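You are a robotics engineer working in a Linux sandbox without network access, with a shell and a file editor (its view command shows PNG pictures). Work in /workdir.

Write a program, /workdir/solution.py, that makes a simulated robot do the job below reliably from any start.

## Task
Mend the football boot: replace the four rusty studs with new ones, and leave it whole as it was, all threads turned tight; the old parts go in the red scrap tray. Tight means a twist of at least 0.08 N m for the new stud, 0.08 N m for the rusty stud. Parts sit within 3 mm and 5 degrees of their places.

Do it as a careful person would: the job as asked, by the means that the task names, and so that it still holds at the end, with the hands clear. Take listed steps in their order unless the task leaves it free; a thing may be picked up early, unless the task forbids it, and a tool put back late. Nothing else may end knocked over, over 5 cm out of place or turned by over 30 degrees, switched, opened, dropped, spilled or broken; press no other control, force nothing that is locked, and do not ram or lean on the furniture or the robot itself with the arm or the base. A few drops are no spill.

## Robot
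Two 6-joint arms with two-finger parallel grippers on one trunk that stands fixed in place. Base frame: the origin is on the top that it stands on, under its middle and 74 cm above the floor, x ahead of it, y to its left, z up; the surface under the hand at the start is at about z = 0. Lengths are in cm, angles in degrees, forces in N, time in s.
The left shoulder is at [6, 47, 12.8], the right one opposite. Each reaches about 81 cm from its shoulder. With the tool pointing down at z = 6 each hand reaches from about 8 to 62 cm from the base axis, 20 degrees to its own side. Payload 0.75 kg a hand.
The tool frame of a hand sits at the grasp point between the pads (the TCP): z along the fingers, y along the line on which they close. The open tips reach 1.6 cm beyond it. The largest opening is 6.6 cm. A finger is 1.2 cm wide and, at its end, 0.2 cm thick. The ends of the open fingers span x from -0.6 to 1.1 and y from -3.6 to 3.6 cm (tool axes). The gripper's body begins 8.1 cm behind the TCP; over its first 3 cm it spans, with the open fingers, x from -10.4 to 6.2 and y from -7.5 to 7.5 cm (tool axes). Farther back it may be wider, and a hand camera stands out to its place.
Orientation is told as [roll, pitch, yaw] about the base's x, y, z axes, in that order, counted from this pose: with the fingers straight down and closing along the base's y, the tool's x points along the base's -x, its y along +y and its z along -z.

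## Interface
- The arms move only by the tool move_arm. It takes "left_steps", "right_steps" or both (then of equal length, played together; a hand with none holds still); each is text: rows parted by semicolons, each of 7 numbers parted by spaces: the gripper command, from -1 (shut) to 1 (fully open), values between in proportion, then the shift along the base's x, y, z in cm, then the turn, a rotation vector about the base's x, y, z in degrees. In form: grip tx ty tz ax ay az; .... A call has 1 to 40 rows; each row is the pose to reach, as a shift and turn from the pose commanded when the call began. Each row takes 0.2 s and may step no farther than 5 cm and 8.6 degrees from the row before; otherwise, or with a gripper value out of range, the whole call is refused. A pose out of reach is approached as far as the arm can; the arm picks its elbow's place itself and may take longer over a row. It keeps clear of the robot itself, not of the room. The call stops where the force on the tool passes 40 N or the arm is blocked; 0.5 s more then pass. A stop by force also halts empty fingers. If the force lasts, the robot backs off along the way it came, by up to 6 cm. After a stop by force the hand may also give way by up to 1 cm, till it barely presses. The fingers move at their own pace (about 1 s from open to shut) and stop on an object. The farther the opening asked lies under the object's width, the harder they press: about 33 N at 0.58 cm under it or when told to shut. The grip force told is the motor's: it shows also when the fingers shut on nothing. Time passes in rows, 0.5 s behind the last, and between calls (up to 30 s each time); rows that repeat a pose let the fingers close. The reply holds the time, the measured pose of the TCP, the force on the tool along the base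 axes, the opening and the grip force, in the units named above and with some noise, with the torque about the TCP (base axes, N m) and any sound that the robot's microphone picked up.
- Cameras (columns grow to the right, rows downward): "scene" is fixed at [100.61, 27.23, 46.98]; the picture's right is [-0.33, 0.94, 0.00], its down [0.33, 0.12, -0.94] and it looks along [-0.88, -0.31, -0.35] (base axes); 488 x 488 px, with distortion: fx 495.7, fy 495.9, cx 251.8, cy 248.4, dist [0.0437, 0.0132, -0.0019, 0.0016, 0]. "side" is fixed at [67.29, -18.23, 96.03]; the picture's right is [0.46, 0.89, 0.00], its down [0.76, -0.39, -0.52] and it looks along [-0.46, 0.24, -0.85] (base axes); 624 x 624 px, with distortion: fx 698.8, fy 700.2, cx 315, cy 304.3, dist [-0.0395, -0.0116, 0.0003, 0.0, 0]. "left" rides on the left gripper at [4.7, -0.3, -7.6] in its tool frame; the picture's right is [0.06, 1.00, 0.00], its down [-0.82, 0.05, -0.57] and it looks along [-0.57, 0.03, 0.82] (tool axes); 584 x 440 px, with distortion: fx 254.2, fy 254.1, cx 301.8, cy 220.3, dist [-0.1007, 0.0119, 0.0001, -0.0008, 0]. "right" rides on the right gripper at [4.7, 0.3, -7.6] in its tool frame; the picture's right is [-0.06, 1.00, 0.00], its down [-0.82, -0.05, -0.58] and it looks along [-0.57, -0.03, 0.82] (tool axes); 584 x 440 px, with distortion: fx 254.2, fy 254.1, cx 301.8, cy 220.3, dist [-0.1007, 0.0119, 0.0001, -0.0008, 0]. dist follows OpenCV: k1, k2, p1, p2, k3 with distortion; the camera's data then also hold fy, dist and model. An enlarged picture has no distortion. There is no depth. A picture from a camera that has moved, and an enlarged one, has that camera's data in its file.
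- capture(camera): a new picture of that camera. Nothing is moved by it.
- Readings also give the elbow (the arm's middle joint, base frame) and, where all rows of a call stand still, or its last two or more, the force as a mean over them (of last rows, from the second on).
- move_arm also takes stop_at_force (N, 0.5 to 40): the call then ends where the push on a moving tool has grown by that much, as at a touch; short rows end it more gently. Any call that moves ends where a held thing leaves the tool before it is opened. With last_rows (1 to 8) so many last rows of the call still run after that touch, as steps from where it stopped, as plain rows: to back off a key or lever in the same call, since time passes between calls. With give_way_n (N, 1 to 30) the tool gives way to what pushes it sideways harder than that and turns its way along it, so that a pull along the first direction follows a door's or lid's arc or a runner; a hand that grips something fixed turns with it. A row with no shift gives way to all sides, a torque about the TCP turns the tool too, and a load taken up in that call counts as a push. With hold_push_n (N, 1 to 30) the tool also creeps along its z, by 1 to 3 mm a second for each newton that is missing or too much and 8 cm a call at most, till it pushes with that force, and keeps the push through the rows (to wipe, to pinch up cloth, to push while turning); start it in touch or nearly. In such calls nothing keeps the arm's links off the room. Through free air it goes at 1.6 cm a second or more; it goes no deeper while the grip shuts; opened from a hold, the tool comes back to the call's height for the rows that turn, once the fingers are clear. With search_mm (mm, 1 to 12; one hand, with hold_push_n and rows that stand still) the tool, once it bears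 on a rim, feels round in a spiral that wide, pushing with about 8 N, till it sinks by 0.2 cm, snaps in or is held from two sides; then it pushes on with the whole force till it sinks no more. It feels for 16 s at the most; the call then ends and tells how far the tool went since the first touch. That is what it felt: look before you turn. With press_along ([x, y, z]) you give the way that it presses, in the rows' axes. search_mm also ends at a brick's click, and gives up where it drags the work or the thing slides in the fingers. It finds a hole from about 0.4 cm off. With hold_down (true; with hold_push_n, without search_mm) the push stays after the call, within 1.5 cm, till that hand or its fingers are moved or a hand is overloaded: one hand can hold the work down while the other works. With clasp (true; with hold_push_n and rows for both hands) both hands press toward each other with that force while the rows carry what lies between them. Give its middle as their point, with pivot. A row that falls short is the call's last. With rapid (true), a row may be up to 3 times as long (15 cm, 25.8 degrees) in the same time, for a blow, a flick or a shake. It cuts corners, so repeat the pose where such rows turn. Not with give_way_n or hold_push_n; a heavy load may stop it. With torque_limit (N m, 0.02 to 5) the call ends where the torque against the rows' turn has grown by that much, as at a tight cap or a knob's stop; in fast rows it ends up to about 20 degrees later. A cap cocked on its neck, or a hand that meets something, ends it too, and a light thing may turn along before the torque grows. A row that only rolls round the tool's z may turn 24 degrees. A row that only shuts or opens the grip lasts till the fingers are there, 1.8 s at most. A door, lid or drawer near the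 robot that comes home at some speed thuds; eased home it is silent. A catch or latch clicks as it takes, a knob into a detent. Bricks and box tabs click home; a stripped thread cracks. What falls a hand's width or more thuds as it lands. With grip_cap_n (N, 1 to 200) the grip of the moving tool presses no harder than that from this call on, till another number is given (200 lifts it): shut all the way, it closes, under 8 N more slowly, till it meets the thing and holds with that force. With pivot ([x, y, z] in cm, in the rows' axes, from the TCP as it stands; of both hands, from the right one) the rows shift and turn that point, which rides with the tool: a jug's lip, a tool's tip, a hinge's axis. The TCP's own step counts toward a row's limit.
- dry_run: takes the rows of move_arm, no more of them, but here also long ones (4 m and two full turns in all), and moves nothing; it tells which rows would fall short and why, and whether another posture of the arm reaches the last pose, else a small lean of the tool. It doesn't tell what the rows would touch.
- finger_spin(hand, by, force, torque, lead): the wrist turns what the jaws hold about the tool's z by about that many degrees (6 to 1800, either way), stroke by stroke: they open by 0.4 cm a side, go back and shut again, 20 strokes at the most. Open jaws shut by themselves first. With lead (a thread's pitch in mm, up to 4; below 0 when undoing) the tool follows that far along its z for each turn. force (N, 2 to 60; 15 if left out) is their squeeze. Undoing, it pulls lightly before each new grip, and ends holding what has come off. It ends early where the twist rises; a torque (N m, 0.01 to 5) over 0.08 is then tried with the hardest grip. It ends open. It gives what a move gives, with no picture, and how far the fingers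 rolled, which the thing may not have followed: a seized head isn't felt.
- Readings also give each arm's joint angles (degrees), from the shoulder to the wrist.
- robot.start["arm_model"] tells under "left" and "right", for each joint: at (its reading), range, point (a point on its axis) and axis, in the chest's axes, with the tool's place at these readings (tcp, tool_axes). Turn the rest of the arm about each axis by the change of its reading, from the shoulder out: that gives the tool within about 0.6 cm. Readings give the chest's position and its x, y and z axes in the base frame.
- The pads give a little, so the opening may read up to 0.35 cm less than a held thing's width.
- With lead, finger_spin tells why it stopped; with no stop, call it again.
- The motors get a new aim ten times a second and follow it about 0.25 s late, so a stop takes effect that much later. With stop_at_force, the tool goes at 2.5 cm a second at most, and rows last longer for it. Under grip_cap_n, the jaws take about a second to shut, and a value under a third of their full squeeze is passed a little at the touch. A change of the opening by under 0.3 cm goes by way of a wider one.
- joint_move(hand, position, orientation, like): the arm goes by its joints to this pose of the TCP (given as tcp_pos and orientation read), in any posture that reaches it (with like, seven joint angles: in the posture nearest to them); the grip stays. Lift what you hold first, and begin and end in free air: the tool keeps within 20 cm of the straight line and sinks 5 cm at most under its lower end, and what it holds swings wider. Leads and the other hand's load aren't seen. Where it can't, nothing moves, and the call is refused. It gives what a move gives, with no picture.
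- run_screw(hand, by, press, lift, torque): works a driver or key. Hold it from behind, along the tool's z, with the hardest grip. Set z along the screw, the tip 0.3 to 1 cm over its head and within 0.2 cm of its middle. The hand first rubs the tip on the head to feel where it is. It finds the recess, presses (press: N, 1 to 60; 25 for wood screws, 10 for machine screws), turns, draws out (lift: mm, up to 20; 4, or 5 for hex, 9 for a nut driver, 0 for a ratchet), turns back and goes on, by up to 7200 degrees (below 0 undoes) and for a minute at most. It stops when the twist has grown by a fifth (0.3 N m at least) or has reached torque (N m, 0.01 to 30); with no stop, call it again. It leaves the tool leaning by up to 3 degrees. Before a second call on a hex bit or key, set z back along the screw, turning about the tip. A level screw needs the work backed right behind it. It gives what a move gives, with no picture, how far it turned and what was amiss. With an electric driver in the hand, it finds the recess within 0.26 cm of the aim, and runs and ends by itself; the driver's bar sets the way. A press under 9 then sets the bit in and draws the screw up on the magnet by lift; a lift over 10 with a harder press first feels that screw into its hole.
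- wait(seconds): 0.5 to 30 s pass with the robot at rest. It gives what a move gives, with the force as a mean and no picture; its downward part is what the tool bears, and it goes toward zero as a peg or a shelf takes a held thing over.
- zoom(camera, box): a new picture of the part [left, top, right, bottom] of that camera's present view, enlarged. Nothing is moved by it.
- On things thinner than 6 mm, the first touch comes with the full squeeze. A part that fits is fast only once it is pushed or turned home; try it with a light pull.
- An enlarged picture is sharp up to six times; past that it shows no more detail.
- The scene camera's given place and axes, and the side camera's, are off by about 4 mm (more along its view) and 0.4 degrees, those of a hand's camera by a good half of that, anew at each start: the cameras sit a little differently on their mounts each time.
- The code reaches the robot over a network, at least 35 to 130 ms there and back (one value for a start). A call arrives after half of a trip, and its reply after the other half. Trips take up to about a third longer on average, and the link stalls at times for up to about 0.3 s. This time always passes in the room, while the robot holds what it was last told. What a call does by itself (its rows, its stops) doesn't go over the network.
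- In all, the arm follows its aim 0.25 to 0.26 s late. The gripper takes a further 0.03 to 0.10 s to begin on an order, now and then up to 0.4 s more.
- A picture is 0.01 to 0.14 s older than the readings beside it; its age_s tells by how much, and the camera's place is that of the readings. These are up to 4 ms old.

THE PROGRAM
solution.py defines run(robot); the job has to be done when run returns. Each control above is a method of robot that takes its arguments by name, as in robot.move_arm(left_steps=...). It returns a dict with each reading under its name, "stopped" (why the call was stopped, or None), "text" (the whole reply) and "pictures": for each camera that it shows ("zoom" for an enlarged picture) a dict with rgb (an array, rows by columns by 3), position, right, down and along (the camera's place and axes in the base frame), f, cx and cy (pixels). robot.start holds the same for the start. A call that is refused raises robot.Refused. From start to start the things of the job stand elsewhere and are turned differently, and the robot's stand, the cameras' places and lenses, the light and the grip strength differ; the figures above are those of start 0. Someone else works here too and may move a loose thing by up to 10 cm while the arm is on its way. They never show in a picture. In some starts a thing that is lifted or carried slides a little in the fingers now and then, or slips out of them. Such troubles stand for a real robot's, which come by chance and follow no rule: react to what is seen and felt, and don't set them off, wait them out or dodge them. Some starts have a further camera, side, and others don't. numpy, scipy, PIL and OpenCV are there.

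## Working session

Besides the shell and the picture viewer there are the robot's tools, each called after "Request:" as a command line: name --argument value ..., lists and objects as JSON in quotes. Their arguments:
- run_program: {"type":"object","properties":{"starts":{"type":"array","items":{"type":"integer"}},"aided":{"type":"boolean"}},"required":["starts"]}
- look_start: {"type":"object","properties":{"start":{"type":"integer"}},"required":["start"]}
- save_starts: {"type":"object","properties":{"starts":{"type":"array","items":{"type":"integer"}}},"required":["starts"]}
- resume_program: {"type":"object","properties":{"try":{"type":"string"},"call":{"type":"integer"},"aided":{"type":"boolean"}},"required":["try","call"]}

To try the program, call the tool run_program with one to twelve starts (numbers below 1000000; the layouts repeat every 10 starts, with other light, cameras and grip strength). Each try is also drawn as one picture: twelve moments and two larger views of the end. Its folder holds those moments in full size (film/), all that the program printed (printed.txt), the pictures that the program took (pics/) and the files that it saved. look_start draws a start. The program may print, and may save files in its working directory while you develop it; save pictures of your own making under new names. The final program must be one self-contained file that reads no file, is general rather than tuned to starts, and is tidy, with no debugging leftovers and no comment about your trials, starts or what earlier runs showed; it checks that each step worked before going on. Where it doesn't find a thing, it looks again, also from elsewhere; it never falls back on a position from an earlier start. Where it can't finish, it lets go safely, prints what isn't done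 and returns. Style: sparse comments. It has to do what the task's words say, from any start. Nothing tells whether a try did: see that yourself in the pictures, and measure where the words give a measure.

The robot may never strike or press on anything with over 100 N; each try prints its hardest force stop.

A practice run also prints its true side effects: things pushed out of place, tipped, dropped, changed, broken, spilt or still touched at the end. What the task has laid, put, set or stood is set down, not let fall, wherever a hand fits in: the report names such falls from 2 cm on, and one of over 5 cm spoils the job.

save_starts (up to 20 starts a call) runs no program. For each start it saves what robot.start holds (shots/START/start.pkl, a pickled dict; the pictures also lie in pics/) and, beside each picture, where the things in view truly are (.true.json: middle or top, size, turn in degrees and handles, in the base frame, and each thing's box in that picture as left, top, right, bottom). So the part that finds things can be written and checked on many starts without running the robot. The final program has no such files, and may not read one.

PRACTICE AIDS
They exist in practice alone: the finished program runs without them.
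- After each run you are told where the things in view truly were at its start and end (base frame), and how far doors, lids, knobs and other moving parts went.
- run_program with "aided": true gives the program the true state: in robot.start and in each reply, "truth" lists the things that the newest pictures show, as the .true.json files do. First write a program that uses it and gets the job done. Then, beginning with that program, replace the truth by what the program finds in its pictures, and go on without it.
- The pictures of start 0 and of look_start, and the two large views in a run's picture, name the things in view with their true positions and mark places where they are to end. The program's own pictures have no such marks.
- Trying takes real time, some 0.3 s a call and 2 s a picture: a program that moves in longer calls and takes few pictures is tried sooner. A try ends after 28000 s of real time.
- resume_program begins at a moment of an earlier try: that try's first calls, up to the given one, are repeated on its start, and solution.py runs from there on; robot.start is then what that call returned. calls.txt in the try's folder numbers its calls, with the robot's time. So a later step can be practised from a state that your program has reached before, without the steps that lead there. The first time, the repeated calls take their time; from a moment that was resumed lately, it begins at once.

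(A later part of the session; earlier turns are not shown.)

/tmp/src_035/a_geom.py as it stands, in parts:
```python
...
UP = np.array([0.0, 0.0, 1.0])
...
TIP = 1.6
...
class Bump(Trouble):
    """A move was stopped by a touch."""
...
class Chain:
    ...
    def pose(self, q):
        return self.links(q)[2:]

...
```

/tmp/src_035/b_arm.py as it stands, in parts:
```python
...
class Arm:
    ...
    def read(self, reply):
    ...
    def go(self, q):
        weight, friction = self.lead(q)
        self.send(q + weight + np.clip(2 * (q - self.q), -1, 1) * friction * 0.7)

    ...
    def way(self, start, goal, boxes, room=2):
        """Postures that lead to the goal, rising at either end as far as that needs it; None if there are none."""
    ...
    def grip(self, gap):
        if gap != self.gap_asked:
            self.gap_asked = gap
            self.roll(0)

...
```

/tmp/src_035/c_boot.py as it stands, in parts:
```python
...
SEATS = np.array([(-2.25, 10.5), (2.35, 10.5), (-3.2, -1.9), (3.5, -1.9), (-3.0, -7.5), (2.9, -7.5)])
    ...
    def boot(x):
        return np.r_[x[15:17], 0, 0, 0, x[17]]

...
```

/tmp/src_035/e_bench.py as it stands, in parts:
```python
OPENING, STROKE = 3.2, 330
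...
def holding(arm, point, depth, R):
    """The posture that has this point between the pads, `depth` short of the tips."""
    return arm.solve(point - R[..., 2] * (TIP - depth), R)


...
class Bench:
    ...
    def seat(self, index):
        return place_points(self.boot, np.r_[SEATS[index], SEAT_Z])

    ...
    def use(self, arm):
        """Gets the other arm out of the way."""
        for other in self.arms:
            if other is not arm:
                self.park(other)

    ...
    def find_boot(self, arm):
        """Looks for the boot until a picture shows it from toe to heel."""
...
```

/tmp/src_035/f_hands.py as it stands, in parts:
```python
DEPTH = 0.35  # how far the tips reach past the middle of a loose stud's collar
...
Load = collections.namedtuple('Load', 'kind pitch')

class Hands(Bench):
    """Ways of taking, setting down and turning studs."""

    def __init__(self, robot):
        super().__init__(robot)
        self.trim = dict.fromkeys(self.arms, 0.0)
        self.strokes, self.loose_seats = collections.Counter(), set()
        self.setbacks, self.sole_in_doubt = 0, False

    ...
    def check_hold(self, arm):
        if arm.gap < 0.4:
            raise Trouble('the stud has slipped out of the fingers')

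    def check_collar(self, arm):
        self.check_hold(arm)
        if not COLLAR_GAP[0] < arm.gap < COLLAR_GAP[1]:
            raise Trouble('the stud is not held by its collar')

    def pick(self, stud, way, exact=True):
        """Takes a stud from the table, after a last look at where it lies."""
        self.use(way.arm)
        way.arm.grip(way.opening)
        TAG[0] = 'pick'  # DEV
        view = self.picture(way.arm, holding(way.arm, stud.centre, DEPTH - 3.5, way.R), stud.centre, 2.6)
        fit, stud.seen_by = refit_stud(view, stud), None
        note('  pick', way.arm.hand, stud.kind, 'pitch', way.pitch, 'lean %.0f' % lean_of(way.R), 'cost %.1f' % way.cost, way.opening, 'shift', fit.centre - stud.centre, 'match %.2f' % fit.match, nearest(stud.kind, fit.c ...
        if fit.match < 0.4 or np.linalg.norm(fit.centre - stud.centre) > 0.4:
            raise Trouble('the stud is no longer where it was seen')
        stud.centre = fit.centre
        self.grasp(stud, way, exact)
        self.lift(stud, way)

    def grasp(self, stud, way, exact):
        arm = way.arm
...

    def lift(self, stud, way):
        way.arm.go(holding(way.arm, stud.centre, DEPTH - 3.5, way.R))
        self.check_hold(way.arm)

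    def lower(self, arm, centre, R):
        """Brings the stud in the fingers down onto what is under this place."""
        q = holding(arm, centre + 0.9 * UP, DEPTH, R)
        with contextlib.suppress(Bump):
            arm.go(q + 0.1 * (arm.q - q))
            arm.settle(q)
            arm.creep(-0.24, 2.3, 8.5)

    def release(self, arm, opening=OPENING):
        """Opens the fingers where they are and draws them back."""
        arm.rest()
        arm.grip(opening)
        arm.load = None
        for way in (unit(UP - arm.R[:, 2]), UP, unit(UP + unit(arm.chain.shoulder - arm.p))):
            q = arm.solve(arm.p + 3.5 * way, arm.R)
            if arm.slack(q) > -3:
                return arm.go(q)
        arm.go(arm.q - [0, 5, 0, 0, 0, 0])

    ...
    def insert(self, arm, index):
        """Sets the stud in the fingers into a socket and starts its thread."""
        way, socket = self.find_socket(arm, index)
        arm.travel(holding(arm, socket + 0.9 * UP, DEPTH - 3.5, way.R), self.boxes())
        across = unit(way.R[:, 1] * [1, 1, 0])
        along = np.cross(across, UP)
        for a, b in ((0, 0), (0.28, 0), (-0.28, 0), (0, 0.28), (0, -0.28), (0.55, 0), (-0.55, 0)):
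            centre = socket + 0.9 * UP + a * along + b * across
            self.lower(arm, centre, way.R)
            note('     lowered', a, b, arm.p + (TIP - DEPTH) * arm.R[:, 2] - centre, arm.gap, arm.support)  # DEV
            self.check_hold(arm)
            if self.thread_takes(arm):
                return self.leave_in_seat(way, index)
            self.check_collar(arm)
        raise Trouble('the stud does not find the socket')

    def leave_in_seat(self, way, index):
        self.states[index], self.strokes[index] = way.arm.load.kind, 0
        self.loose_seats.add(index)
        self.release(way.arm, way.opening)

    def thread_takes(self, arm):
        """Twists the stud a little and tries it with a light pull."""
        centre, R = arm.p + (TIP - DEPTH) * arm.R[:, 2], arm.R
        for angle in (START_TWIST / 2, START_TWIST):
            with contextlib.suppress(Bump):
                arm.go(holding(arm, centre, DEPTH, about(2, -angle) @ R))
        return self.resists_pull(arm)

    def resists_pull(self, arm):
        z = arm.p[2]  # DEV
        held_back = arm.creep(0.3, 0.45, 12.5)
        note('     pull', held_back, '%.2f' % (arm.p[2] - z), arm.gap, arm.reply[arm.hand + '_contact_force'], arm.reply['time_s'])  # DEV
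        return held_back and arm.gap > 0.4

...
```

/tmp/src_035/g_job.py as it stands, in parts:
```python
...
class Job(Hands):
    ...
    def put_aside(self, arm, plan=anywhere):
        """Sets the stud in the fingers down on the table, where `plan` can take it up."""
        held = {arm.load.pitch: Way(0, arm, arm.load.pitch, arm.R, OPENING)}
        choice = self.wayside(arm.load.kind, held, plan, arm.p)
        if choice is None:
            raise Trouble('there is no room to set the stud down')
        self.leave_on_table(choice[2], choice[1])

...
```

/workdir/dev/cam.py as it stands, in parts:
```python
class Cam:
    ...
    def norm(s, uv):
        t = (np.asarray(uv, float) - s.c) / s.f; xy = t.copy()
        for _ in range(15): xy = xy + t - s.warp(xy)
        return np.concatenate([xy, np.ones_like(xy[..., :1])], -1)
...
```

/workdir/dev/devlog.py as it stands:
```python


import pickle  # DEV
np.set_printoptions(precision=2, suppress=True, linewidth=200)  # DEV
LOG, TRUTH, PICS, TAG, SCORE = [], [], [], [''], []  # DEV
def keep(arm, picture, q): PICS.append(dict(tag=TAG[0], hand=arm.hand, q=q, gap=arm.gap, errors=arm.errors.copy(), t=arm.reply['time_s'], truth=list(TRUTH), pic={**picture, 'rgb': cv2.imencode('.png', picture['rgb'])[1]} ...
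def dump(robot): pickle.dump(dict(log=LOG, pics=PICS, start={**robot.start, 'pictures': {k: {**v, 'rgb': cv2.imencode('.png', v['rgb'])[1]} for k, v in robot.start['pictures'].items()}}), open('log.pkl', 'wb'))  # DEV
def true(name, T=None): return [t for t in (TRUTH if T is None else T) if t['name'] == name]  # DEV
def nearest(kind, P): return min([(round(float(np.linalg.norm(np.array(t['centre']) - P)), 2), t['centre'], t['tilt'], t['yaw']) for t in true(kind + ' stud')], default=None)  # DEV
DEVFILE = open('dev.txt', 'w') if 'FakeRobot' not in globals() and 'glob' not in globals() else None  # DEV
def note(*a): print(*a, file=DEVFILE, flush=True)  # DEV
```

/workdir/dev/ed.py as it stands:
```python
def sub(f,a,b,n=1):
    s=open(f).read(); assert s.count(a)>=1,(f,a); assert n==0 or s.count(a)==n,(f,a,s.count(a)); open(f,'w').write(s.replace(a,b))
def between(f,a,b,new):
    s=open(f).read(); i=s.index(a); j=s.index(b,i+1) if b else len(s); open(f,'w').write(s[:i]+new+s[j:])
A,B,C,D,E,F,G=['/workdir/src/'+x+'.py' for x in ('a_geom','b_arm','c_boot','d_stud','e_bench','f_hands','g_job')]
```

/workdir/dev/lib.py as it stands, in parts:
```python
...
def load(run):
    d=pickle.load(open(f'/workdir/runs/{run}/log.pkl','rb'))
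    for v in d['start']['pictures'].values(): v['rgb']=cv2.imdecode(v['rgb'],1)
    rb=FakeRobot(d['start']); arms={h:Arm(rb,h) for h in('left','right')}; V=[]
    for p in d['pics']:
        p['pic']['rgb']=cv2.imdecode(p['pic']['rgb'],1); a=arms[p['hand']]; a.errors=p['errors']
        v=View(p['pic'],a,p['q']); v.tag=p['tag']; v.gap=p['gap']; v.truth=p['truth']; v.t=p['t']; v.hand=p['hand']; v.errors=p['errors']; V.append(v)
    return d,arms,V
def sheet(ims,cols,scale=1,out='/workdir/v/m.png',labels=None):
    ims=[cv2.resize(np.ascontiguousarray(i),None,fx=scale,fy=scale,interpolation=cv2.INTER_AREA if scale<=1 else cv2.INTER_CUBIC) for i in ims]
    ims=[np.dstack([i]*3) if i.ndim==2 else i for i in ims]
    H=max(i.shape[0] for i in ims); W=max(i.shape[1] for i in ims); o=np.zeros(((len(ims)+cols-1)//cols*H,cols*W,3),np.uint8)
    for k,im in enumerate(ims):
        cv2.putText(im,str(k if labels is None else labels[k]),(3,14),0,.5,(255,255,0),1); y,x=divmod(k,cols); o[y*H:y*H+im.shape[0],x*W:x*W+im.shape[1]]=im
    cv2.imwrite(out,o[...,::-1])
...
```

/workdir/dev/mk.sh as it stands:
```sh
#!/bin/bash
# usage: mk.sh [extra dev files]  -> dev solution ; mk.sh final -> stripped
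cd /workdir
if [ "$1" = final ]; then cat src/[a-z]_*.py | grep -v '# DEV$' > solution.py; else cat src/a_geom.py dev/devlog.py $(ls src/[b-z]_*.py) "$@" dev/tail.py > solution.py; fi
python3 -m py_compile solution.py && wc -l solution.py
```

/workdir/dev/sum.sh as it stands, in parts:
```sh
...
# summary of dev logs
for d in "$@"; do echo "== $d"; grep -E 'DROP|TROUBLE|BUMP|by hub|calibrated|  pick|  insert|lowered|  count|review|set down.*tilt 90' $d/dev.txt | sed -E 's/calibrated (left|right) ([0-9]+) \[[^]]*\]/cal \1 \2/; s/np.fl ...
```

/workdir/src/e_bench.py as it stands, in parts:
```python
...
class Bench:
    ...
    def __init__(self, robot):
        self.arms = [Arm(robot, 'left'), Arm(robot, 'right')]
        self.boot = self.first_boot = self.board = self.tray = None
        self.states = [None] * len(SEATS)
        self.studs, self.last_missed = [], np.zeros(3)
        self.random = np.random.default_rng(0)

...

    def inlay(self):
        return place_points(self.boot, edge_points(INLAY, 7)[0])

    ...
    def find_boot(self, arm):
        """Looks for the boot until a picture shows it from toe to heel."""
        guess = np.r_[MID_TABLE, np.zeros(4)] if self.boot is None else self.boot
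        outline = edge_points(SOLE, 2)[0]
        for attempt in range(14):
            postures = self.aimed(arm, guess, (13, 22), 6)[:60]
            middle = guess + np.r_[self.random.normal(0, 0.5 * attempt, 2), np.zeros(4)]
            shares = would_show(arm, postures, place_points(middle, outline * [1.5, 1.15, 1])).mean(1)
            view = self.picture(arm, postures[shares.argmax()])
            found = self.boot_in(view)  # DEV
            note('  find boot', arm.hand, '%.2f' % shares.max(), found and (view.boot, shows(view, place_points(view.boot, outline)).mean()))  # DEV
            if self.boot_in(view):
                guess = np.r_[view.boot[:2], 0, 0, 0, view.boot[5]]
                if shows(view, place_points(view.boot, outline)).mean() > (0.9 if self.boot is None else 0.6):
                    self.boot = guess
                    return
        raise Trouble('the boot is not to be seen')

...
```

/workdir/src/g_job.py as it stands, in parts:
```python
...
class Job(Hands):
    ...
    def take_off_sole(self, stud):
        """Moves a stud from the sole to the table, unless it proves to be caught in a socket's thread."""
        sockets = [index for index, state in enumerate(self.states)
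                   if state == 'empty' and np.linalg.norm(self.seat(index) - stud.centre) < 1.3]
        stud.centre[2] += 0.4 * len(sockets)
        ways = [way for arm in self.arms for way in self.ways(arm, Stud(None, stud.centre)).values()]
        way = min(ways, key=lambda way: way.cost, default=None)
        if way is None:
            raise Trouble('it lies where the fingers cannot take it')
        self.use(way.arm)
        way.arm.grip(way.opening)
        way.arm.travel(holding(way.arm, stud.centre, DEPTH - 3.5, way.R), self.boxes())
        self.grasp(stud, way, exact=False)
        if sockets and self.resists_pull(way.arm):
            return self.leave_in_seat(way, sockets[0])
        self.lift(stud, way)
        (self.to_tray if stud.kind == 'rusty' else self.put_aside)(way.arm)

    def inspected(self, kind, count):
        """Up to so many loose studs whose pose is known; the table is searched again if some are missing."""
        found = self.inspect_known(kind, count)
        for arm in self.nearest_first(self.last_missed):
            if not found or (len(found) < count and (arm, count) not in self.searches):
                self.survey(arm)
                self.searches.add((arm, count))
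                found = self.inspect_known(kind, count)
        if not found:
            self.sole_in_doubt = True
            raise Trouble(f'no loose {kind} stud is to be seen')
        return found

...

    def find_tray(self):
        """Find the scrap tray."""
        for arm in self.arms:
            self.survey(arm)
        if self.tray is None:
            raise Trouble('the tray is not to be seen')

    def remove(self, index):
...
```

Request:
run_program --starts '[120,121,122,124,125,128]' --aided true

```text
start 120: the program ran to its end; ended at 1814 s after 1397 calls; force stops 0; side effects: none; picture: runs/036_start120/film.png
truly, at the start (base frame, cm): new stud middle [20.9, 24.9, 1.1], turned 39.0 degrees; new stud middle [34.3, 9.8, 15.1], turned -90.0 degrees; new stud middle [38.3, 25.2, 1.1], turned -61.0 degrees; new stud middle [37.7, 16.6, 1.1], turned -144.0 degrees; new stud middle [29.0, -8.2, 15.1], turned -90.0 degrees; new stud middle [40.6, 32.3, 1.1], turned 68.0 degrees; rusty stud middle [29.7, 9.8, 14.9], turned -90.0 degrees; rusty stud middle [28.8, -2.6, 14.9], turned -90.0 degrees; rusty stud middle [35.5, -2.6, 14.9], turned -90.0 degrees; rusty stud middle [34.9, -8.2, 14.9], turned -90.0 degrees; scrap top [29.2, -26.3, 0.4], turned -83.0 degrees; football boot middle [32.0, -0.7, 7.3], turned -90.0 degrees; stud board middle [31.0, 27.8, 0.9], turned -90.0 degrees; red scrap tray middle [29.2, -26.3, 1.2], turned -83.0 degrees
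truly, at the end (base frame, cm): new stud middle [29.7, 9.9, 15.1], turned -25.0 degrees; new stud middle [34.3, 9.8, 15.1], turned -91.0 degrees; new stud middle [28.6, -2.5, 15.1], turned -15.0 degrees; new stud middle [35.3, -2.6, 15.1], turned -148.0 degrees; new stud middle [28.8, -8.1, 15.1], turned -91.0 degrees; new stud middle [34.7, -8.2, 15.1], turned 178.0 degrees; rusty stud middle [29.6, -27.5, 1.3], turned -119.0 degrees; rusty stud middle [29.2, -24.9, 1.3], turned 15.0 degrees; rusty stud middle [29.9, -30.5, 1.3], turned -15.0 degrees; rusty stud middle [29.0, -22.1, 1.3], turned 179.0 degrees; scrap top [29.3, -26.2, 0.4], turned -83.0 degrees; stud board middle [31.0, 27.8, 0.9], turned -90.0 degrees; red scrap tray middle [29.3, -26.2, 1.2], turned -83.0 degrees
Unscrew a rusty stud. Not yet: test drop.
Set a new stud into an empty socket. Not yet: test drop.
Set a new stud into an empty socket. Not yet: test drop.
Set a new stud into an empty socket. Not yet: no loose new stud is to be seen.
Take a fallen stud off the sole. Not yet: the fingers missed the collar.
Set a new stud into an empty socket. Not yet: no loose new stud is to be seen.
Take a fallen stud off the sole. Not yet: test drop.
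Take a fallen stud off the sole. Not yet: test drop.
The boot is mended.

start 121: the program ran to its end; ended at 1466 s after 1143 calls; force stops 0; side effects: none; picture: runs/036_start121/film.png
truly, at the start (base frame, cm): new stud middle [49.1, 12.7, 1.1], turned 155.0 degrees; new stud middle [39.3, 14.8, 15.1], turned -90.0 degrees; new stud middle [46.8, 36.3, 1.1], turned -33.0 degrees; new stud middle [49.7, 19.1, 1.1], turned 111.0 degrees; new stud middle [34.0, -3.2, 15.1], turned -90.0 degrees; new stud middle [41.9, 32.5, 2.0], turned -160.0 degrees; rusty stud middle [34.7, 14.8, 14.9], turned -90.0 degrees; rusty stud middle [33.8, 2.4, 14.9], turned -90.0 degrees; rusty stud middle [40.5, 2.4, 14.9], turned -90.0 degrees; rusty stud middle [39.9, -3.2, 14.9], turned -90.0 degrees; scrap top [40.2, -26.4, 0.4], turned -78.0 degrees; football boot middle [37.0, 4.3, 7.3], turned -90.0 degrees; red scrap tray middle [40.2, -26.4, 1.2], turned -78.0 degrees; stud board middle [36.0, 32.8, 0.9], turned -90.0 degrees
truly, at the end (base frame, cm): new stud middle [39.9, -3.2, 15.1], turned 111.0 degrees; new stud middle [39.3, 14.8, 15.1], turned -90.0 degrees; new stud middle [33.8, 2.4, 15.1], turned 176.0 degrees; new stud middle [40.5, 2.4, 15.1], turned 125.0 degrees; new stud middle [34.0, -3.2, 15.1], turned -90.0 degrees; new stud middle [34.7, 14.8, 15.1], turned 57.0 degrees; rusty stud middle [40.9, -27.7, 1.3], turned 25.0 degrees; rusty stud middle [40.0, -24.9, 1.3], turned -89.0 degrees; rusty stud middle [41.2, -30.4, 1.3], turned 150.0 degrees; rusty stud middle [39.4, -22.3, 1.3], turned -180.0 degrees; scrap top [40.3, -26.3, 0.4], turned -78.0 degrees; stud board middle [36.0, 32.8, 0.9], turned -90.0 degrees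; red scrap tray middle [40.3, -26.3, 1.2], turned -78.0 degrees
Unscrew a rusty stud. Not yet: test drop.
Bring a rusty stud to the tray. Not yet: test drop.
Bring a rusty stud to the tray. Not yet: test drop.
Bring a rusty stud to the tray. Not yet: the stud has slipped out of the fingers.
Unscrew a rusty stud. Not yet: test drop.
The boot is mended.

start 122: the program ran to its end; ended at 2353 s after 2061 calls; force stops 7, the hardest at 49 N; side effects: fb boot tipped; fb worn0 on the floor; fb boot was pushed out of place; fb worn0 was dropped, not set down; fb worn2 was dropped, not set down; picture: runs/036_start122/film.png
truly, at the start (base frame, cm): new stud middle [39.2, 30.2, 1.1], turned -96.0 degrees; new stud middle [34.3, 9.8, 15.1], turned -90.0 degrees; new stud middle [44.8, 3.6, 1.1], turned 135.0 degrees; new stud middle [43.1, 24.1, 1.1], turned 146.0 degrees; new stud middle [29.0, -8.2, 15.1], turned -90.0 degrees; new stud middle [35.2, 39.8, 1.1], turned -97.0 degrees; rusty stud middle [29.7, 9.8, 14.9], turned -90.0 degrees; rusty stud middle [28.8, -2.6, 14.9], turned -90.0 degrees; rusty stud middle [35.5, -2.6, 14.9], turned -90.0 degrees; rusty stud middle [34.9, -8.2, 14.9], turned -90.0 degrees; scrap top [28.7, -24.5, 0.4], turned -89.0 degrees; football boot middle [32.0, -0.7, 7.3], turned -90.0 degrees; red scrap tray middle [28.7, -24.5, 1.2], turned -89.0 degrees; stud board middle [31.0, 27.8, 0.9], turned -90.0 degrees
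truly, at the end (base frame, cm): new stud middle [39.2, 30.2, 1.1], turned -96.0 degrees; new stud middle [14.1, 17.0, 5.8], turned -120.0 degrees; new stud middle [44.8, 3.6, 1.1], turned 135.0 degrees; new stud middle [31.7, 4.4, 0.9], turned 4.0 degrees; new stud middle [6.1, 0.4, 2.1], turned -120.0 degrees; new stud middle [21.5, 5.8, 0.9], turned -116.0 degrees; rusty stud middle [1.1, 9.2, -73.1], turned 169.0 degrees; rusty stud middle [28.8, -25.6, 1.3], turned 16.0 degrees; rusty stud middle [7.6, 6.5, 7.9], turned 79.0 degrees; rusty stud middle [5.3, 1.4, 7.9], turned -120.0 degrees; scrap top [28.7, -24.5, 0.4], turned -89.0 degrees; stud board middle [31.0, 27.8, 0.9], turned -90.0 degrees; red scrap tray middle [28.7, -24.5, 1.2], turned -89.0 degrees
t a new stud into an empty socket. Not yet: test drop.
Set a new stud into an empty socket. Not yet: the boot is not to be seen.
Set down the stud in the fingers. Not yet: the left arm stopped (left hand): the force on the tool passed its limit at 40 N (the readings are from after the stop); the commanded pose is now the measured one.
Set a new stud into an empty socket. Not yet: the left arm stopped (left hand): the force on the tool passed its limit at 49 N (the readings are from after the stop); the commanded pose is now the measured one.
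Set a new stud into an empty socket. Not yet: the left arm stopped (left hand): the force on the tool passed its limit at 45 N (the readings are from after the stop); the commanded pose is now the measured one.
Take a fallen stud off the sole. Not yet: the boot is not to be seen.
Take a fallen stud off the sole. Not yet: the boot is not to be seen.
Take a fallen stud off the sole. Not yet: the boot is not to be seen.
Take a fallen stud off the sole. Not yet: the boot is not to be seen.
Bring a rusty stud to the tray. Not yet: no loose rusty stud is to be seen.
Bring a rusty stud to the tray. Not yet: no loose rusty stud is to be seen.
Bring a rusty stud to the tray. Not yet: no loose rusty stud is to be seen.
Bring a rusty stud to the tray. Not yet: no loose rusty stud is to be seen.
Unscrew a rusty stud. Not yet: the boot is not to be seen.
Unscrew a rusty stud. Not yet: the boot is not to be seen.
Unscrew a rusty stud. Not yet: the boot is not to be seen.
Unscrew a rusty stud. Not yet: the boot is not to be seen.
Set a new stud into an empty socket. Not yet: the left arm stopped (left hand): the force on the tool passed its limit at 40 N (the readings are from after the stop); the commanded pose is now the measured one.
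Set a new stud into an empty socket. Not yet: the left arm stopped (left hand): the held thing left the tool; the commanded pose is now the measured one.
Set a new stud into an empty socket. Not yet: the left arm stopped (left hand): the force on the tool passed its limit at 40 N (the readings are from after the stop); the commanded pose is now the measured one.
Set a new stud into an empty socket. Not yet: the left arm stopped (left hand): the force on the tool passed its limit at 40 N (the readings are from after the stop); the commanded pose is now the measured one.
Not done: Take a fallen stud off the sole. Bring a rusty stud to the tray. Unscrew a rusty stud. Set a new stud into an empty socket.

start 124: the program ran to its end; ended at 1565 s after 1244 calls; force stops 0; side effects: none; picture: runs/036_start124/film.png
truly, at the start (base frame, cm): new stud middle [43.9, 28.6, 1.1], turned 97.0 degrees; new stud middle [39.3, 14.8, 15.1], turned -90.0 degrees; new stud middle [42.7, 19.5, 0.9], turned -151.0 degrees; new stud middle [26.4, 28.6, 0.9], turned 91.0 degrees; new stud middle [34.0, -3.2, 15.1], turned -90.0 degrees; new stud middle [48.5, 24.6, 1.1], turned -2.0 degrees; rusty stud middle [34.7, 14.8, 14.9], turned -90.0 degrees; rusty stud middle [33.8, 2.4, 14.9], turned -90.0 degrees; rusty stud middle [40.5, 2.4, 14.9], turned -90.0 degrees; rusty stud middle [39.9, -3.2, 14.9], turned -90.0 degrees; scrap top [39.9, -25.2, 0.4], turned -87.0 degrees; football boot middle [37.0, 4.3, 7.3], turned -90.0 degrees; stud board middle [36.0, 32.8, 0.9], turned -90.0 degrees; red scrap tray middle [39.9, -25.2, 1.2], turned -87.0 degrees
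truly, at the end (base frame, cm): new stud middle [39.9, -3.2, 15.1], turned 131.0 degrees; new stud middle [39.3, 14.8, 15.1], turned -90.0 degrees; new stud middle [40.5, 2.4, 15.1], turned -153.0 degrees; new stud middle [34.7, 14.8, 15.1], turned -2.0 degrees; new stud middle [34.0, -3.2, 15.1], turned -90.0 degrees; new stud middle [33.8, 2.4, 15.1], turned 176.0 degrees; rusty stud middle [39.6, -26.8, 1.3], turned 10.0 degrees; rusty stud middle [39.7, -23.8, 1.3], turned -117.0 degrees; rusty stud middle [40.0, -29.4, 1.3], turned -44.0 degrees; rusty stud middle [39.5, -21.0, 1.3], turned 165.0 degrees; scrap top [40.0, -25.2, 0.4], turned -87.0 degrees; stud board middle [36.0, 32.8, 0.9], turned -90.0 degrees; red scrap tray middle [40.0, -25.2, 1.2], turned -87.0 degrees
Unscrew a rusty stud. Not yet: test drop.
Bring a rusty stud to the tray. Not yet: test drop.
Bring a rusty stud to the tray. Not yet: test drop.
Bring a rusty stud to the tray. Not yet: test drop.
Set down the stud in the fingers. Not yet: the stud has slipped out of the fingers.
The boot is mended.

start 125: the program ran to its end; ended at 1341 s after 1024 calls; force stops 0; side effects: fb worn0 was dropped, not set down; picture: runs/036_start125/film.png
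truly, at the start (base frame, cm): new stud middle [37.0, 41.4, 1.1], turned -39.0 degrees; new stud middle [34.3, 9.8, 15.1], turned -90.0 degrees; new stud middle [18.7, 33.1, 1.1], turned 178.0 degrees; new stud middle [50.0, 26.2, 0.9], turned 169.0 degrees; new stud middle [29.0, -8.2, 15.1], turned -90.0 degrees; new stud middle [43.5, 5.3, 1.1], turned -18.0 degrees; rusty stud middle [29.7, 9.8, 14.9], turned -90.0 degrees; rusty stud middle [28.8, -2.6, 14.9], turned -90.0 degrees; rusty stud middle [35.5, -2.6, 14.9], turned -90.0 degrees; rusty stud middle [34.9, -8.2, 14.9], turned -90.0 degrees; scrap top [35.5, -29.8, 0.4], turned -97.0 degrees; football boot middle [32.0, -0.7, 7.3], turned -90.0 degrees; stud board middle [41.0, 29.3, 0.9], turned -95.0 degrees; red scrap tray middle [35.5, -29.8, 1.2], turned -97.0 degrees
truly, at the end (base frame, cm): new stud middle [29.8, 9.8, 15.1], turned -161.0 degrees; new stud middle [34.4, 9.8, 15.1], turned -90.0 degrees; new stud middle [28.8, -2.6, 15.1], turned -94.0 degrees; new stud middle [35.0, -8.2, 15.1], turned 179.0 degrees; new stud middle [29.1, -8.2, 15.1], turned -90.0 degrees; new stud middle [35.5, -2.6, 15.1], turned -50.0 degrees; rusty stud middle [38.8, -28.7, 1.3], turned 124.0 degrees; rusty stud middle [35.4, -31.1, 1.3], turned -82.0 degrees; rusty stud middle [35.1, -33.9, 1.3], turned -16.0 degrees; rusty stud middle [33.4, -28.1, 1.3], turned -101.0 degrees; scrap top [35.5, -29.8, 0.4], turned -97.0 degrees; red scrap tray middle [35.5, -29.8, 1.2], turned -97.0 degrees; stud board middle [41.0, 29.3, 0.9], turned -95.0 degrees
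Bring a rusty stud to the tray. Not yet: test drop.
Set down the stud in the fingers. Not yet: the stud has slipped out of the fingers.
Bring a rusty stud to the tray. Not yet: test drop.
Unscrew a rusty stud. Not yet: the stud has slipped out of the fingers.
Set a new stud into an empty socket. Not yet: test drop.
The boot is mended.

start 128: the program ran to its end; ended at 1591 s after 1308 calls; force stops 0; side effects: none; picture: runs/036_start128/film.png
truly, at the start (base frame, cm): new stud middle [44.5, 25.3, 1.1], turned 13.0 degrees; new stud middle [34.3, 9.8, 15.1], turned -90.0 degrees; new stud middle [39.7, 34.8, 1.1], turned 142.0 degrees; new stud middle [40.6, 28.6, 0.9], turned 97.0 degrees; new stud middle [29.0, -8.2, 15.1], turned -90.0 degrees; new stud middle [39.0, 23.1, 0.9], turned -85.0 degrees; rusty stud middle [29.7, 9.8, 14.9], turned -90.0 degrees; rusty stud middle [28.8, -2.6, 14.9], turned -90.0 degrees; rusty stud middle [35.5, -2.6, 14.9], turned -90.0 degrees; rusty stud middle [34.9, -8.2, 14.9], turned -90.0 degrees; scrap top [35.1, -28.3, 0.4], turned -70.0 degrees; football boot middle [32.0, -0.7, 7.3], turned -90.0 degrees; stud board middle [31.0, 27.8, 0.9], turned -90.0 degrees; red scrap tray middle [35.1, -28.3, 1.2], turned -70.0 degrees
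truly, at the end (base frame, cm): new stud middle [28.8, -2.6, 15.1], turned -124.0 degrees; new stud middle [34.3, 9.8, 15.1], turned -90.0 degrees; new stud middle [34.9, -8.2, 15.1], turned 10.0 degrees; new stud middle [29.7, 9.8, 15.1], turned -168.0 degrees; new stud middle [29.0, -8.2, 15.1], turned -90.0 degrees; new stud middle [35.5, -2.6, 15.1], turned 28.0 degrees; rusty stud middle [36.0, -29.8, 1.3], turned -137.0 degrees; rusty stud middle [34.9, -27.3, 1.3], turned 95.0 degrees; rusty stud middle [37.0, -32.5, 1.3], turned 105.0 degrees; rusty stud middle [34.1, -24.6, 1.3], turned -177.0 degrees; scrap top [35.5, -28.6, 0.4], turned -70.0 degrees; red scrap tray middle [35.5, -28.6, 1.2], turned -70.0 degrees; stud board middle [31.0, 27.8, 0.9], turned -90.0 degrees
Unscrew a rusty stud. Not yet: test drop.
Unscrew a rusty stud. Not yet: test drop.
Bring a rusty stud to the tray. Not yet: test drop.
Set a new stud into an empty socket. Not yet: test drop.
Set a new stud into an empty socket. Not yet: test drop.
Set a new stud into an empty socket. Not yet: the stud does not find the socket.
The boot is mended.
```

```bash
cd /workdir && grep -n -m1 'not to be seen' runs/036_start122/dev.txt; sed 's/np.float64//g; s/array//g' runs/036_start122/dev.txt | grep -v -E '^     hold|stock' | sed -n '1,75p' | cut -c1-250
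```

```text
112:TROUBLE the boot is not to be seen
STEP learn ['right'] 0.0
  find boot right 0.84 (([32.5 , -0.06,  0.71,  1.06, -0.33, -3.49]), (1.0))
calibrated right 11 [-0.04 -0.35  0.13  0.13  0.72 -3.94  0.08  0.15 -0.14 -0.29  0.17  0.36 -0.14 -0.29 -0.04] [31.79 -0.49  0.    0.    0.    0.21] 0.6965650125734162 ['rusty', 'new', 'rusty', 'rusty', 'new', 'rusty']
STEP look_round ['right'] 32.5
STEP learn ['left'] 50.3
  find boot left 1.00 (([30.67, -1.35,  1.95, -3.75,  2.6 , -0.41]), (1.0))
calibrated left 11 [ 1.81  0.91 -0.35 -5.15  0.5  -0.62 -0.05  0.04  0.12  0.03 -0.04  0.24  0.   -0.15  0.01] [31.65 -0.35  0.    0.    0.   -0.5 ] 1.010398047603899 ['rusty', 'new', 'rusty', 'rusty', 'new', 'rusty']
STEP look_round ['left'] 85.2
STEP remove [0] 104.6
  seat 0 left 2 [31.76 -0.48 -0.03 -0.12  0.36 -0.5 ] rusty [([32.0, -0.7, 7.3], -90.0)]
     pull True 0.02 1.62 [-2.2, 3.7, -19.4] 165.3
     pull False 0.69 1.62 [0.0, 1.2, -5.6] 179.4
DROP left Load(kind='rusty', pitch=0) [25.5  5.8 18.2] 184.6
TROUBLE test drop
STEP clear_sole [] 189.6
  fallen []  []
STEP scrap [1] 204.5
  tray [ 28.6  -24.15   1.5 ] 0.99 [ 28.6  -24.15   1.5 ] [([28.7, -24.5, 1.2], -89.0)]
  count 0  0
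  inspect right rusty [26.32  5.86  2.4 ] tilt 0 0 match 0.81 [(2.47, 0), (2.36, 90), (2.35, 180), (2.26, 90)] (0.29, [26.4, 5.6, 2.3], 32, 72.0)
  pick right rusty pitch -30 lean 30 cost 4.0 3.2 shift [-0.07  0.02  0.  ] match 0.60 (0.33, [26.4, 5.6, 2.3], 32, 72.0)
     gap 1.65 [-0.06  0.03 -0.06] 33.0
DROP right Load(kind='rusty', pitch=np.int64(-30)) [23.7  6.1 16.6] 265.8
TROUBLE test drop
STEP clear_sole [] 270.8
  fallen []  []
STEP scrap [1] 288.0
  tray [ 28.6  -24.15   1.5 ] 0.99 [ 28.6  -24.15   1.5 ] [([28.7, -24.5, 1.2], -89.0)]
  count 0  0
TROUBLE no loose rusty stud is to be seen
STEP clear_sole [] 332.1
  fallen []  []
STEP scrap [1] 350.6
  tray [ 28.6 -24.3   1.5] 0.99 [ 28.6 -24.3   1.5] [([28.7, -24.5, 1.2], -89.0)]
  count 0  0
TROUBLE no loose rusty stud is to be seen
STEP clear_sole [] 394.8
  fallen []  []
STEP scrap [1] 412.1
  tray [ 28.6 -24.3   1.5] 0.99 [ 28.6 -24.3   1.5] [([28.7, -24.5, 1.2], -89.0)]
  count 0  0
TROUBLE no loose rusty stud is to be seen
STEP clear_sole [] 457.0
  fallen []  []
STEP remove [2] 472.8
  seat 2 right 2 [31.77 -0.51 -0.   -0.04 -0.07  0.17] rusty [([32.0, -0.7, 7.3], -90.0)]
     pull True 0.01 1.62 [-4.5, -5.4, -17.7] 535.4
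     pull False 0.78 1.62 [-0.7, -2.1, -5.7] 549.7
  tray [ 28.6  -24.15   1.5 ] 0.99 [ 28.6  -24.15   1.5 ] [([28.7, -24.5, 1.2], -89.0)]
  count 0  0
DROP right Load(kind='rusty', pitch=0) [ 28.7 -25.5   5.2] 558.1
  set down right [ 28.64 -25.55   1.3 ] tilt 0 lean 0 [-0.02 -0.01  2.63] 0.0 560.2
TROUBLE the stud has slipped out of the fingers
STEP clear_sole [] 563.0
  fallen []  []
STEP scrap [2] 579.3
  tray [ 28.6  -24.15   1.5 ] 0.98 [ 28.6  -24.15   1.5 ] [([28.7, -24.5, 1.2], -89.0)]
  count 1 [('peak', 0.38)] 1
TROUBLE no loose rusty stud is to be seen
STEP clear_sole [] 620.6
  fallen []  []
STEP remove [3] 638.0
  seat 3 right 2 [31.78 -0.5   0.   -0.02  0.2   0.22] rusty [([32.0, -0.7, 7.3], -90.0)]
     pull True 0.01 1.62 [-11.7, -17.5, -20.0] 697.2
     pull False 0.56 1.62 [-4.0, -4.9, -5.6] 711.7
DROP right Load(kind='rusty', pitch=0) [35.3 -2.4 17. ] 712.5
TROUBLE test drop
STEP empty_hand ['right'] 714.6
       BUMP 718.9 [ 74.82  17.03  71.89   3.03  80.46 -22.18] [17.57 -0.42 20.73] stopped (right hand): the held thing left the tool; the commanded pose is now the measured
TROUBLE the right arm stopped (right hand): the held thing left the tool; the commanded pose is now the measured one
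STEP clear_sole [] 721.7
  find boot right 1.00 False
  find boot right 1.00 False
  find boot right 0.94 False
  find boot right 0.97 False
```

```bash
cd /workdir && cat > dev/t46.py <<'E'
exec(open('dev/lib.py').read())
d,arms,V=load('036_start122')
for e in d['log']:
    if e[0]=='send' and 709<e[5]<724: print(e[0],e[1],e[3].round(0),e[5],arms[e[1]].chain.pose(e[4])[0],e[6] and e[6][:60],e[7])
    if e[0]=='rows' and 709<e[5]<724: print(e[0],e[1],'asked',e[3],e[5],arms[e[1]].chain.pose(e[4])[0],'gap',e[7])
S=[v for v in V if 712<v.t<740][:6]; sheet([v.rgb for v in S],3,0.6,labels=['%.0f'%v.t for v in S])
E
python3 dev/t46.py
```

```text
rows right asked 0 710.9 [35.39 -2.33 16.43] gap 1.62
send right [  57.   37.   41.   -0.   98. -164.] 711.7 [35.39 -2.31 17.  ] None [-4.0, -4.9, -5.6]
send right [  57.   38.   41.   -0.   98. -165.] 712.5 [35.4  -2.31 16.9 ] None [7.5, 12.5, 3.9]
rows right asked 3.0 713.5 [35.4  -2.3  16.87] gap 3.02
rows right asked 0 714.6 [35.39 -2.29 16.88] gap 1.62
send right [78. 12. 76. -0. 77. -8.] 718.9 [17.59 -0.25 20.69] stopped (right hand): the held thing left the tool; the comm [-4.7, -11.8, -5.6]
send right [ 75.  16.  71.   3.  80. -22.] 719.6 [17.59 -0.22 20.71] None [-0.4, -0.7, -0.9]
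rows right asked 3.2 720.8 [17.59 -0.21 20.73] gap 3.21
send right [ 75.  16.  64.   3.  87. -22.] 721.7 [17.53 -0.49 24.02] None [-1.8, -3.8, -6.7]
```

View /workdir/v/m.png

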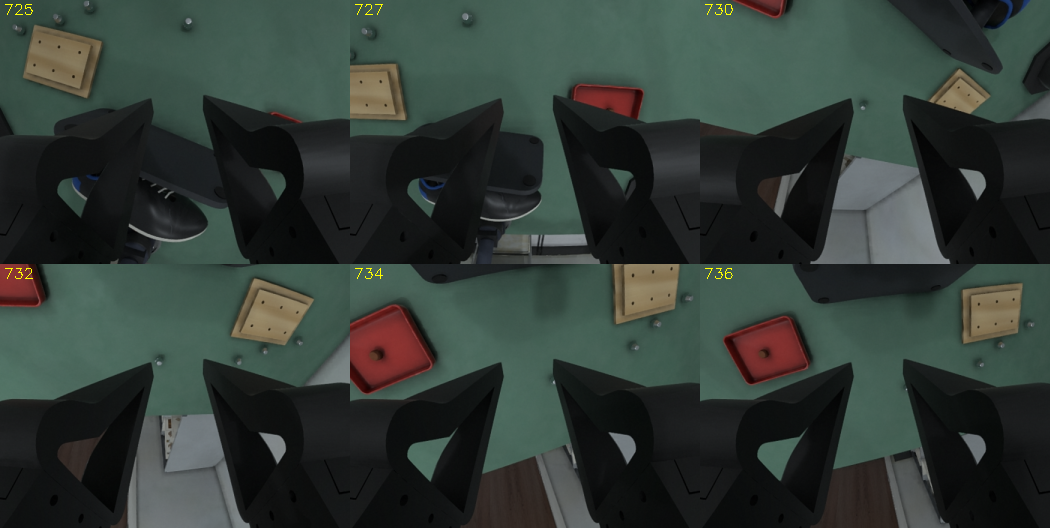

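```bash
cd /workdir && python3 - <<'E'
exec(open('dev/ed.py').read())
# a point between the pads
sub(F,"class Hands(Bench):",'''def held_point(arm):
    return arm.p + (TIP - DEPTH) * arm.R[:, 2]


class Hands(Bench):''')
sub(F,"        centre, R = arm.p + (TIP - DEPTH) * arm.R[:, 2], arm.R\n","        centre, R = held_point(arm), arm.R\n")
sub(F,"                return self.leave_in_seat(way, index)\n","                return self.leave_in_seat(arm, index, way.opening)\n")
between(F,"    def leave_in_seat(","    def thread_takes",'''    def leave_in_seat(self, arm, index, opening=OPENING):
        if self.states[index] == 'empty':
            self.states[index], self.strokes[index] = arm.load.kind, 0
            self.loose_seats.add(index)
        self.release(arm, opening)

    def draw_off(self, arm):
        """Raises the stud in the fingers from the sole, or leaves it there if a thread has caught it."""
        centre, R = held_point(arm), arm.R
        if self.resists_pull(arm):
            return self.leave_in_seat(arm, self.nearest_seat(centre)[1])
        arm.go(holding(arm, centre + 3 * UP, DEPTH, R))
        self.check_hold(arm)

''')
sub(E,"    def inlay(self):",'''    def nearest_seat(self, point):
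        return min((np.linalg.norm(self.seat(index) - point), index) for index in range(len(SEATS)))

    def inlay(self):''')
between(G,"        sockets = [index for index","        ways = [way for arm",'''        distance, index = self.nearest_seat(stud.centre)
        stud.centre[2] += 0.4 * (distance < 1.3 and self.states[index] == 'empty')
''')
between(G,"        if sockets and self.resists_pull","    def inspected",'''        self.draw_off(way.arm)
        if way.arm.load:
            (self.to_tray if stud.kind == 'rusty' else self.put_aside)(way.arm)

''')
sub(G,"        self.check_hold(arm)\n        self.put_aside(arm)\n",'''        self.check_hold(arm)
        if self.nearest_seat(held_point(arm))[0] < 2.5:
            self.draw_off(arm)
        if arm.load:
            self.put_aside(arm)
''')
# pick: lift inline again
sub(F,'''        self.grasp(stud, way, exact)
        self.lift(stud, way)
''','''        self.grasp(stud, way, exact)
        way.arm.go(holding(way.arm, stud.centre, DEPTH - 3.5, way.R))
        self.check_hold(way.arm)
''')
between(F,"    def lift(self","    def lower(","")
# boot lost
sub(E,"        self.studs, self.last_missed = [], np.zeros(3)\n","        self.studs, self.last_missed, self.boot_lost = [], np.zeros(3), False\n")
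sub(E,"                    self.boot = guess\n                    return\n        raise Trouble","                    self.boot, self.boot_lost = guess, False\n                    return\n        self.boot_lost = True\n        raise Trouble")
sub(G,"        if self.tray is None:\n            return [(self.find_tray,)]\n","        if self.boot_lost:\n            return [(self.find_boot_again,)]\n        if self.tray is None:\n            return [(self.find_tray,)]\n")
sub(G,"    def find_tray(self):",'''    def find_boot_again(self):
        """Find the boot."""
        arm = self.arms[self.setbacks % 2]
        self.use(arm)
        self.find_boot(arm)

    def find_tray(self):''')
E
grep -n "lift(" src/*; sed -n '/def resists_pull/,/return held/p' src/f_hands.py
```

```text
    def resists_pull(self, arm):
        z = arm.p[2]  # DEV
        held_back = arm.creep(0.3, 0.45, 12.5)
        note('     pull', held_back, '%.2f' % (arm.p[2] - z), arm.gap, arm.reply[arm.hand + '_contact_force'], arm.reply['time_s'])  # DEV
        return held_back and arm.gap > 0.4
```

```bash
cd /workdir && python3 - <<'E'
exec(open('dev/ed.py').read())
sub(F,"        arm.load = None\n        for way in (unit","        arm.load = None\n        self.withdraw(arm)\n\n    def withdraw(self, arm):\n        for way in (unit")
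between(F,"        centre, R = held_point(arm), arm.R\n        if self.resists_pull","        self.check_hold(arm)\n\n    def thread_takes",'''        if self.resists_pull(arm):
            return self.leave_in_seat(arm, self.nearest_seat(held_point(arm))[1])
        self.withdraw(arm)
''')
E
cat > dev/x_mouth.py <<'E'

_lift_out = Hands.lift_out
COUNT = [0]
def lift_out(self, arm, index):
    COUNT[0] += 1
    if COUNT[0] in (1, 3, 4):
        self.states[index], arm.load = 'empty', Load(self.states[index], 0)
        note('DROP at the mouth', index)
        arm.grip(3.0)
        arm.grip(0)
        raise Bump('test drop')
    _lift_out(self, arm, index)
Hands.lift_out = lift_out
E
sed -n '/def release/,/def set_down/p;/def leave_in_seat/,/def thread_takes/p' src/f_hands.py; dev/mk.sh dev/x_mouth.py; grep -n -B12 -A3 'does not find the socket' runs/036_start128/dev.txt | sed 's/np.float64//g; s/array//g' | cut -c1-200;  grep -E '  insert|  pick' runs/036_start128/dev.txt | sed 's/np.float64//g; s/array//g' | cut -c1-220 | tail -8
```

```text
    def release(self, arm, opening=OPENING):
        """Opens the fingers where they are and draws them back."""
        arm.rest()
        arm.grip(opening)
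        arm.load = None
        self.withdraw(arm)

    def withdraw(self, arm):
        for way in (unit(UP - arm.R[:, 2]), UP, unit(UP + unit(arm.chain.shoulder - arm.p))):
            q = arm.solve(arm.p + 3.5 * way, arm.R)
            if arm.slack(q) > -3:
                return arm.go(q)
        arm.go(arm.q - [0, 5, 0, 0, 0, 0])

    def set_down(self, place, way):
    def leave_in_seat(self, arm, index, opening=OPENING):
        if self.states[index] == 'empty':
            self.states[index], self.strokes[index] = arm.load.kind, 0
            self.loose_seats.add(index)
        self.release(arm, opening)

    def draw_off(self, arm):
        """Raises the stud in the fingers from the sole, or leaves it there if a thread has caught it."""
        if self.resists_pull(arm):
            return self.leave_in_seat(arm, self.nearest_seat(held_point(arm))[1])
        self.withdraw(arm)
        self.check_hold(arm)

    def thread_takes(self, arm):
1888 solution.py
149-     lowered 0.28 0 [ 0.06  0.08 -0.12] 1.63 12.4
150-     pull False 0.55 1.63 [-1.3, 0.1, -7.2] 1043.6
151-     lowered -0.28 0 [-0.01  0.01 -0.26] 1.63 14.3
152-     pull False 0.61 1.63 [1.0, 2.0, -4.8] 1057.0
153-     lowered 0 0.28 [ 0.05 -0.02 -0.13] 1.63 15.7
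154-     pull False 0.67 1.63 [-0.2, 0.5, -6.4] 1068.0
155-     lowered 0 -0.28 [ 0.06  0.04 -0.13] 1.63 14.2
156-     pull False 0.64 1.63 [-0.4, 0.2, -6.2] 1079.1
157-     lowered 0.55 0 [ 0.03  0.03 -0.12] 1.63 11.9
158-     pull False 0.63 1.63 [-1.3, 0.6, -5.6] 1093.4
159-     lowered -0.55 0 [ 0.07 -0.01 -0.31] 1.63 12.3
160-     pull False 0.53 1.63 [-1.2, 1.0, -6.5] 1105.2
161:TROUBLE the stud does not find the socket
162-STEP empty_hand ['right'] 1105.2
163-  set down right [ 14.  -14.    0.9] tilt 0 lean 15 [-0.05 -0.02 -0.4 ] 1.63 1118.5
164-STEP fit [3] 1121.1
  insert 5 right pitch -15 cost 1.0 elbow 76 shift [0.02 0.08 0.  ] 0.95 [32.33 -0.62 -0.06  0.46 -0.08  0.18] stud off (([-0.22, -0.07, -0.55]), 6)
  pick right new pitch 0 lean 0 cost 0.0 3.2 shift [0.01 0.01 0.  ] match 0.73 (0.47, [13.6, -14.1, 1.1], 0, 148.0)
  insert 5 right pitch 0 cost 0.0 elbow 49 shift [0. 0. 0.] 0.92 [32.33 -0.62 -0.06  0.46 -0.08  0.18] stud off (([-0.04, -0.01,  0.12]), 1)
  pick left new pitch 55 lean 35 cost 3.4 3.2 shift [-0.03 -0.04  0.  ] match 1.03 (0.4, [40.6, 28.6, 0.9], 90, 97.0)
  insert 0 left pitch 55 cost 4.0 elbow 118 shift [0.   0.03 0.  ] 0.92 [32.3  -0.62 -0.02  0.06 -0.27  0.08] stud off (([-0.04, -0.01,  0.15]), 1)
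  pick left new pitch 95 lean 16 cost 1.1 3.2 shift [ 0.08 -0.01  0.  ] match 1.05 (0.22, [39.0, 23.1, 0.9], 111, -85.0)
  pick left new pitch 55 lean 35 cost 3.2 3.2 shift [-0.01  0.05  0.  ] match 0.94 (0.31, [15.8, 0.2, 0.9], 90, 0.0)
  insert 3 left pitch 55 cost 4.1 elbow 68 shift [-0.08  0.08  0.  ] 0.93 [32.36 -0.62 -0.04 -0.28 -0.91  0.17] stud off (([-0.06, -0.14,  0.15]), 1)
```

Request:
run_program --starts '[132,131]' --aided true

```text
start 132: the program ran to its end; ended at 1396 s after 1072 calls; force stops 0; side effects: none; picture: runs/037_start132/film.png
truly, at the start (base frame, cm): new stud middle [39.2, 30.2, 1.1], turned -97.0 degrees; new stud middle [34.4, 9.8, 15.1], turned -90.0 degrees; new stud middle [44.8, 3.6, 1.1], turned 134.0 degrees; new stud middle [43.1, 24.1, 1.1], turned 146.0 degrees; new stud middle [29.0, -8.2, 15.1], turned -90.0 degrees; new stud middle [35.2, 39.8, 1.1], turned -97.0 degrees; rusty stud middle [29.8, 9.8, 14.9], turned -90.0 degrees; rusty stud middle [28.8, -2.6, 14.9], turned -90.0 degrees; rusty stud middle [35.5, -2.6, 14.9], turned -90.0 degrees; rusty stud middle [34.9, -8.2, 14.9], turned -90.0 degrees; scrap top [28.7, -24.5, 0.4], turned -89.0 degrees; football boot middle [32.0, -0.7, 7.3], turned -90.0 degrees; red scrap tray middle [28.7, -24.5, 1.2], turned -89.0 degrees; stud board middle [31.0, 27.8, 0.9], turned -90.0 degrees
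truly, at the end (base frame, cm): new stud middle [29.3, -2.9, 15.1], turned 96.0 degrees; new stud middle [34.5, 9.7, 15.1], turned -88.0 degrees; new stud middle [36.0, -2.7, 15.1], turned 132.0 degrees; new stud middle [29.9, 9.5, 15.1], turned 32.0 degrees; new stud middle [29.7, -8.5, 15.1], turned -88.0 degrees; new stud middle [35.6, -8.3, 15.1], turned -90.0 degrees; rusty stud middle [28.8, -25.8, 1.3], turned -44.0 degrees; rusty stud middle [28.7, -22.9, 1.3], turned 172.0 degrees; rusty stud middle [29.1, -28.6, 1.3], turned 76.0 degrees; rusty stud middle [28.9, -20.2, 1.3], turned -30.0 degrees; scrap top [28.9, -24.3, 0.4], turned -89.0 degrees; stud board middle [31.0, 27.8, 0.9], turned -90.0 degrees; red scrap tray middle [28.9, -24.3, 1.2], turned -89.0 degrees
Unscrew a rusty stud. Not yet: test drop.
Unscrew a rusty stud. Not yet: test drop.
Unscrew a rusty stud. Not yet: test drop.
Set a new stud into an empty socket. Not yet: the stud is no longer where it was seen.
Set a new stud into an empty socket. Not yet: the fingers missed the collar.
The boot is mended.

start 131: the program ran to its end; ended at 1512 s after 1140 calls; force stops 0; side effects: none; picture: runs/037_start131/film.png
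truly, at the start (base frame, cm): new stud middle [49.1, 12.7, 1.1], turned 155.0 degrees; new stud middle [39.3, 14.8, 15.1], turned -90.0 degrees; new stud middle [46.8, 36.3, 1.1], turned -33.0 degrees; new stud middle [49.7, 19.1, 1.1], turned 111.0 degrees; new stud middle [34.0, -3.2, 15.1], turned -90.0 degrees; new stud middle [41.9, 32.5, 2.0], turned -160.0 degrees; rusty stud middle [34.7, 14.8, 14.9], turned -90.0 degrees; rusty stud middle [33.8, 2.4, 14.9], turned -90.0 degrees; rusty stud middle [40.5, 2.4, 14.9], turned -90.0 degrees; rusty stud middle [39.9, -3.2, 14.9], turned -90.0 degrees; scrap top [40.2, -26.4, 0.4], turned -78.0 degrees; football boot middle [37.0, 4.3, 7.3], turned -90.0 degrees; red scrap tray middle [40.2, -26.4, 1.2], turned -78.0 degrees; stud board middle [36.0, 32.8, 0.9], turned -90.0 degrees
truly, at the end (base frame, cm): new stud middle [39.8, -3.2, 15.1], turned -37.0 degrees; new stud middle [39.3, 14.8, 15.1], turned -90.0 degrees; new stud middle [33.8, 2.4, 15.1], turned 176.0 degrees; new stud middle [40.5, 2.4, 15.1], turned 126.0 degrees; new stud middle [33.9, -3.2, 15.1], turned -90.0 degrees; new stud middle [34.7, 14.8, 15.1], turned 61.0 degrees; rusty stud middle [41.0, -28.0, 1.2], turned -7.0 degrees; rusty stud middle [40.1, -24.9, 1.3], turned -106.0 degrees; rusty stud middle [41.4, -30.5, 1.3], turned 157.0 degrees; rusty stud middle [39.6, -22.2, 1.3], turned 124.0 degrees; scrap top [40.4, -26.3, 0.4], turned -78.0 degrees; stud board middle [36.0, 32.8, 0.9], turned -90.0 degrees; red scrap tray middle [40.4, -26.3, 1.2], turned -78.0 degrees
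Unscrew a rusty stud. Not yet: test drop.
Set down the stud in the fingers. Not yet: the stud has slipped out of the fingers.
Unscrew a rusty stud. Not yet: test drop.
Unscrew a rusty stud. Not yet: test drop.
Set a new stud into an empty socket. Not yet: the stud is no longer where it was seen.
The boot is mended.
```

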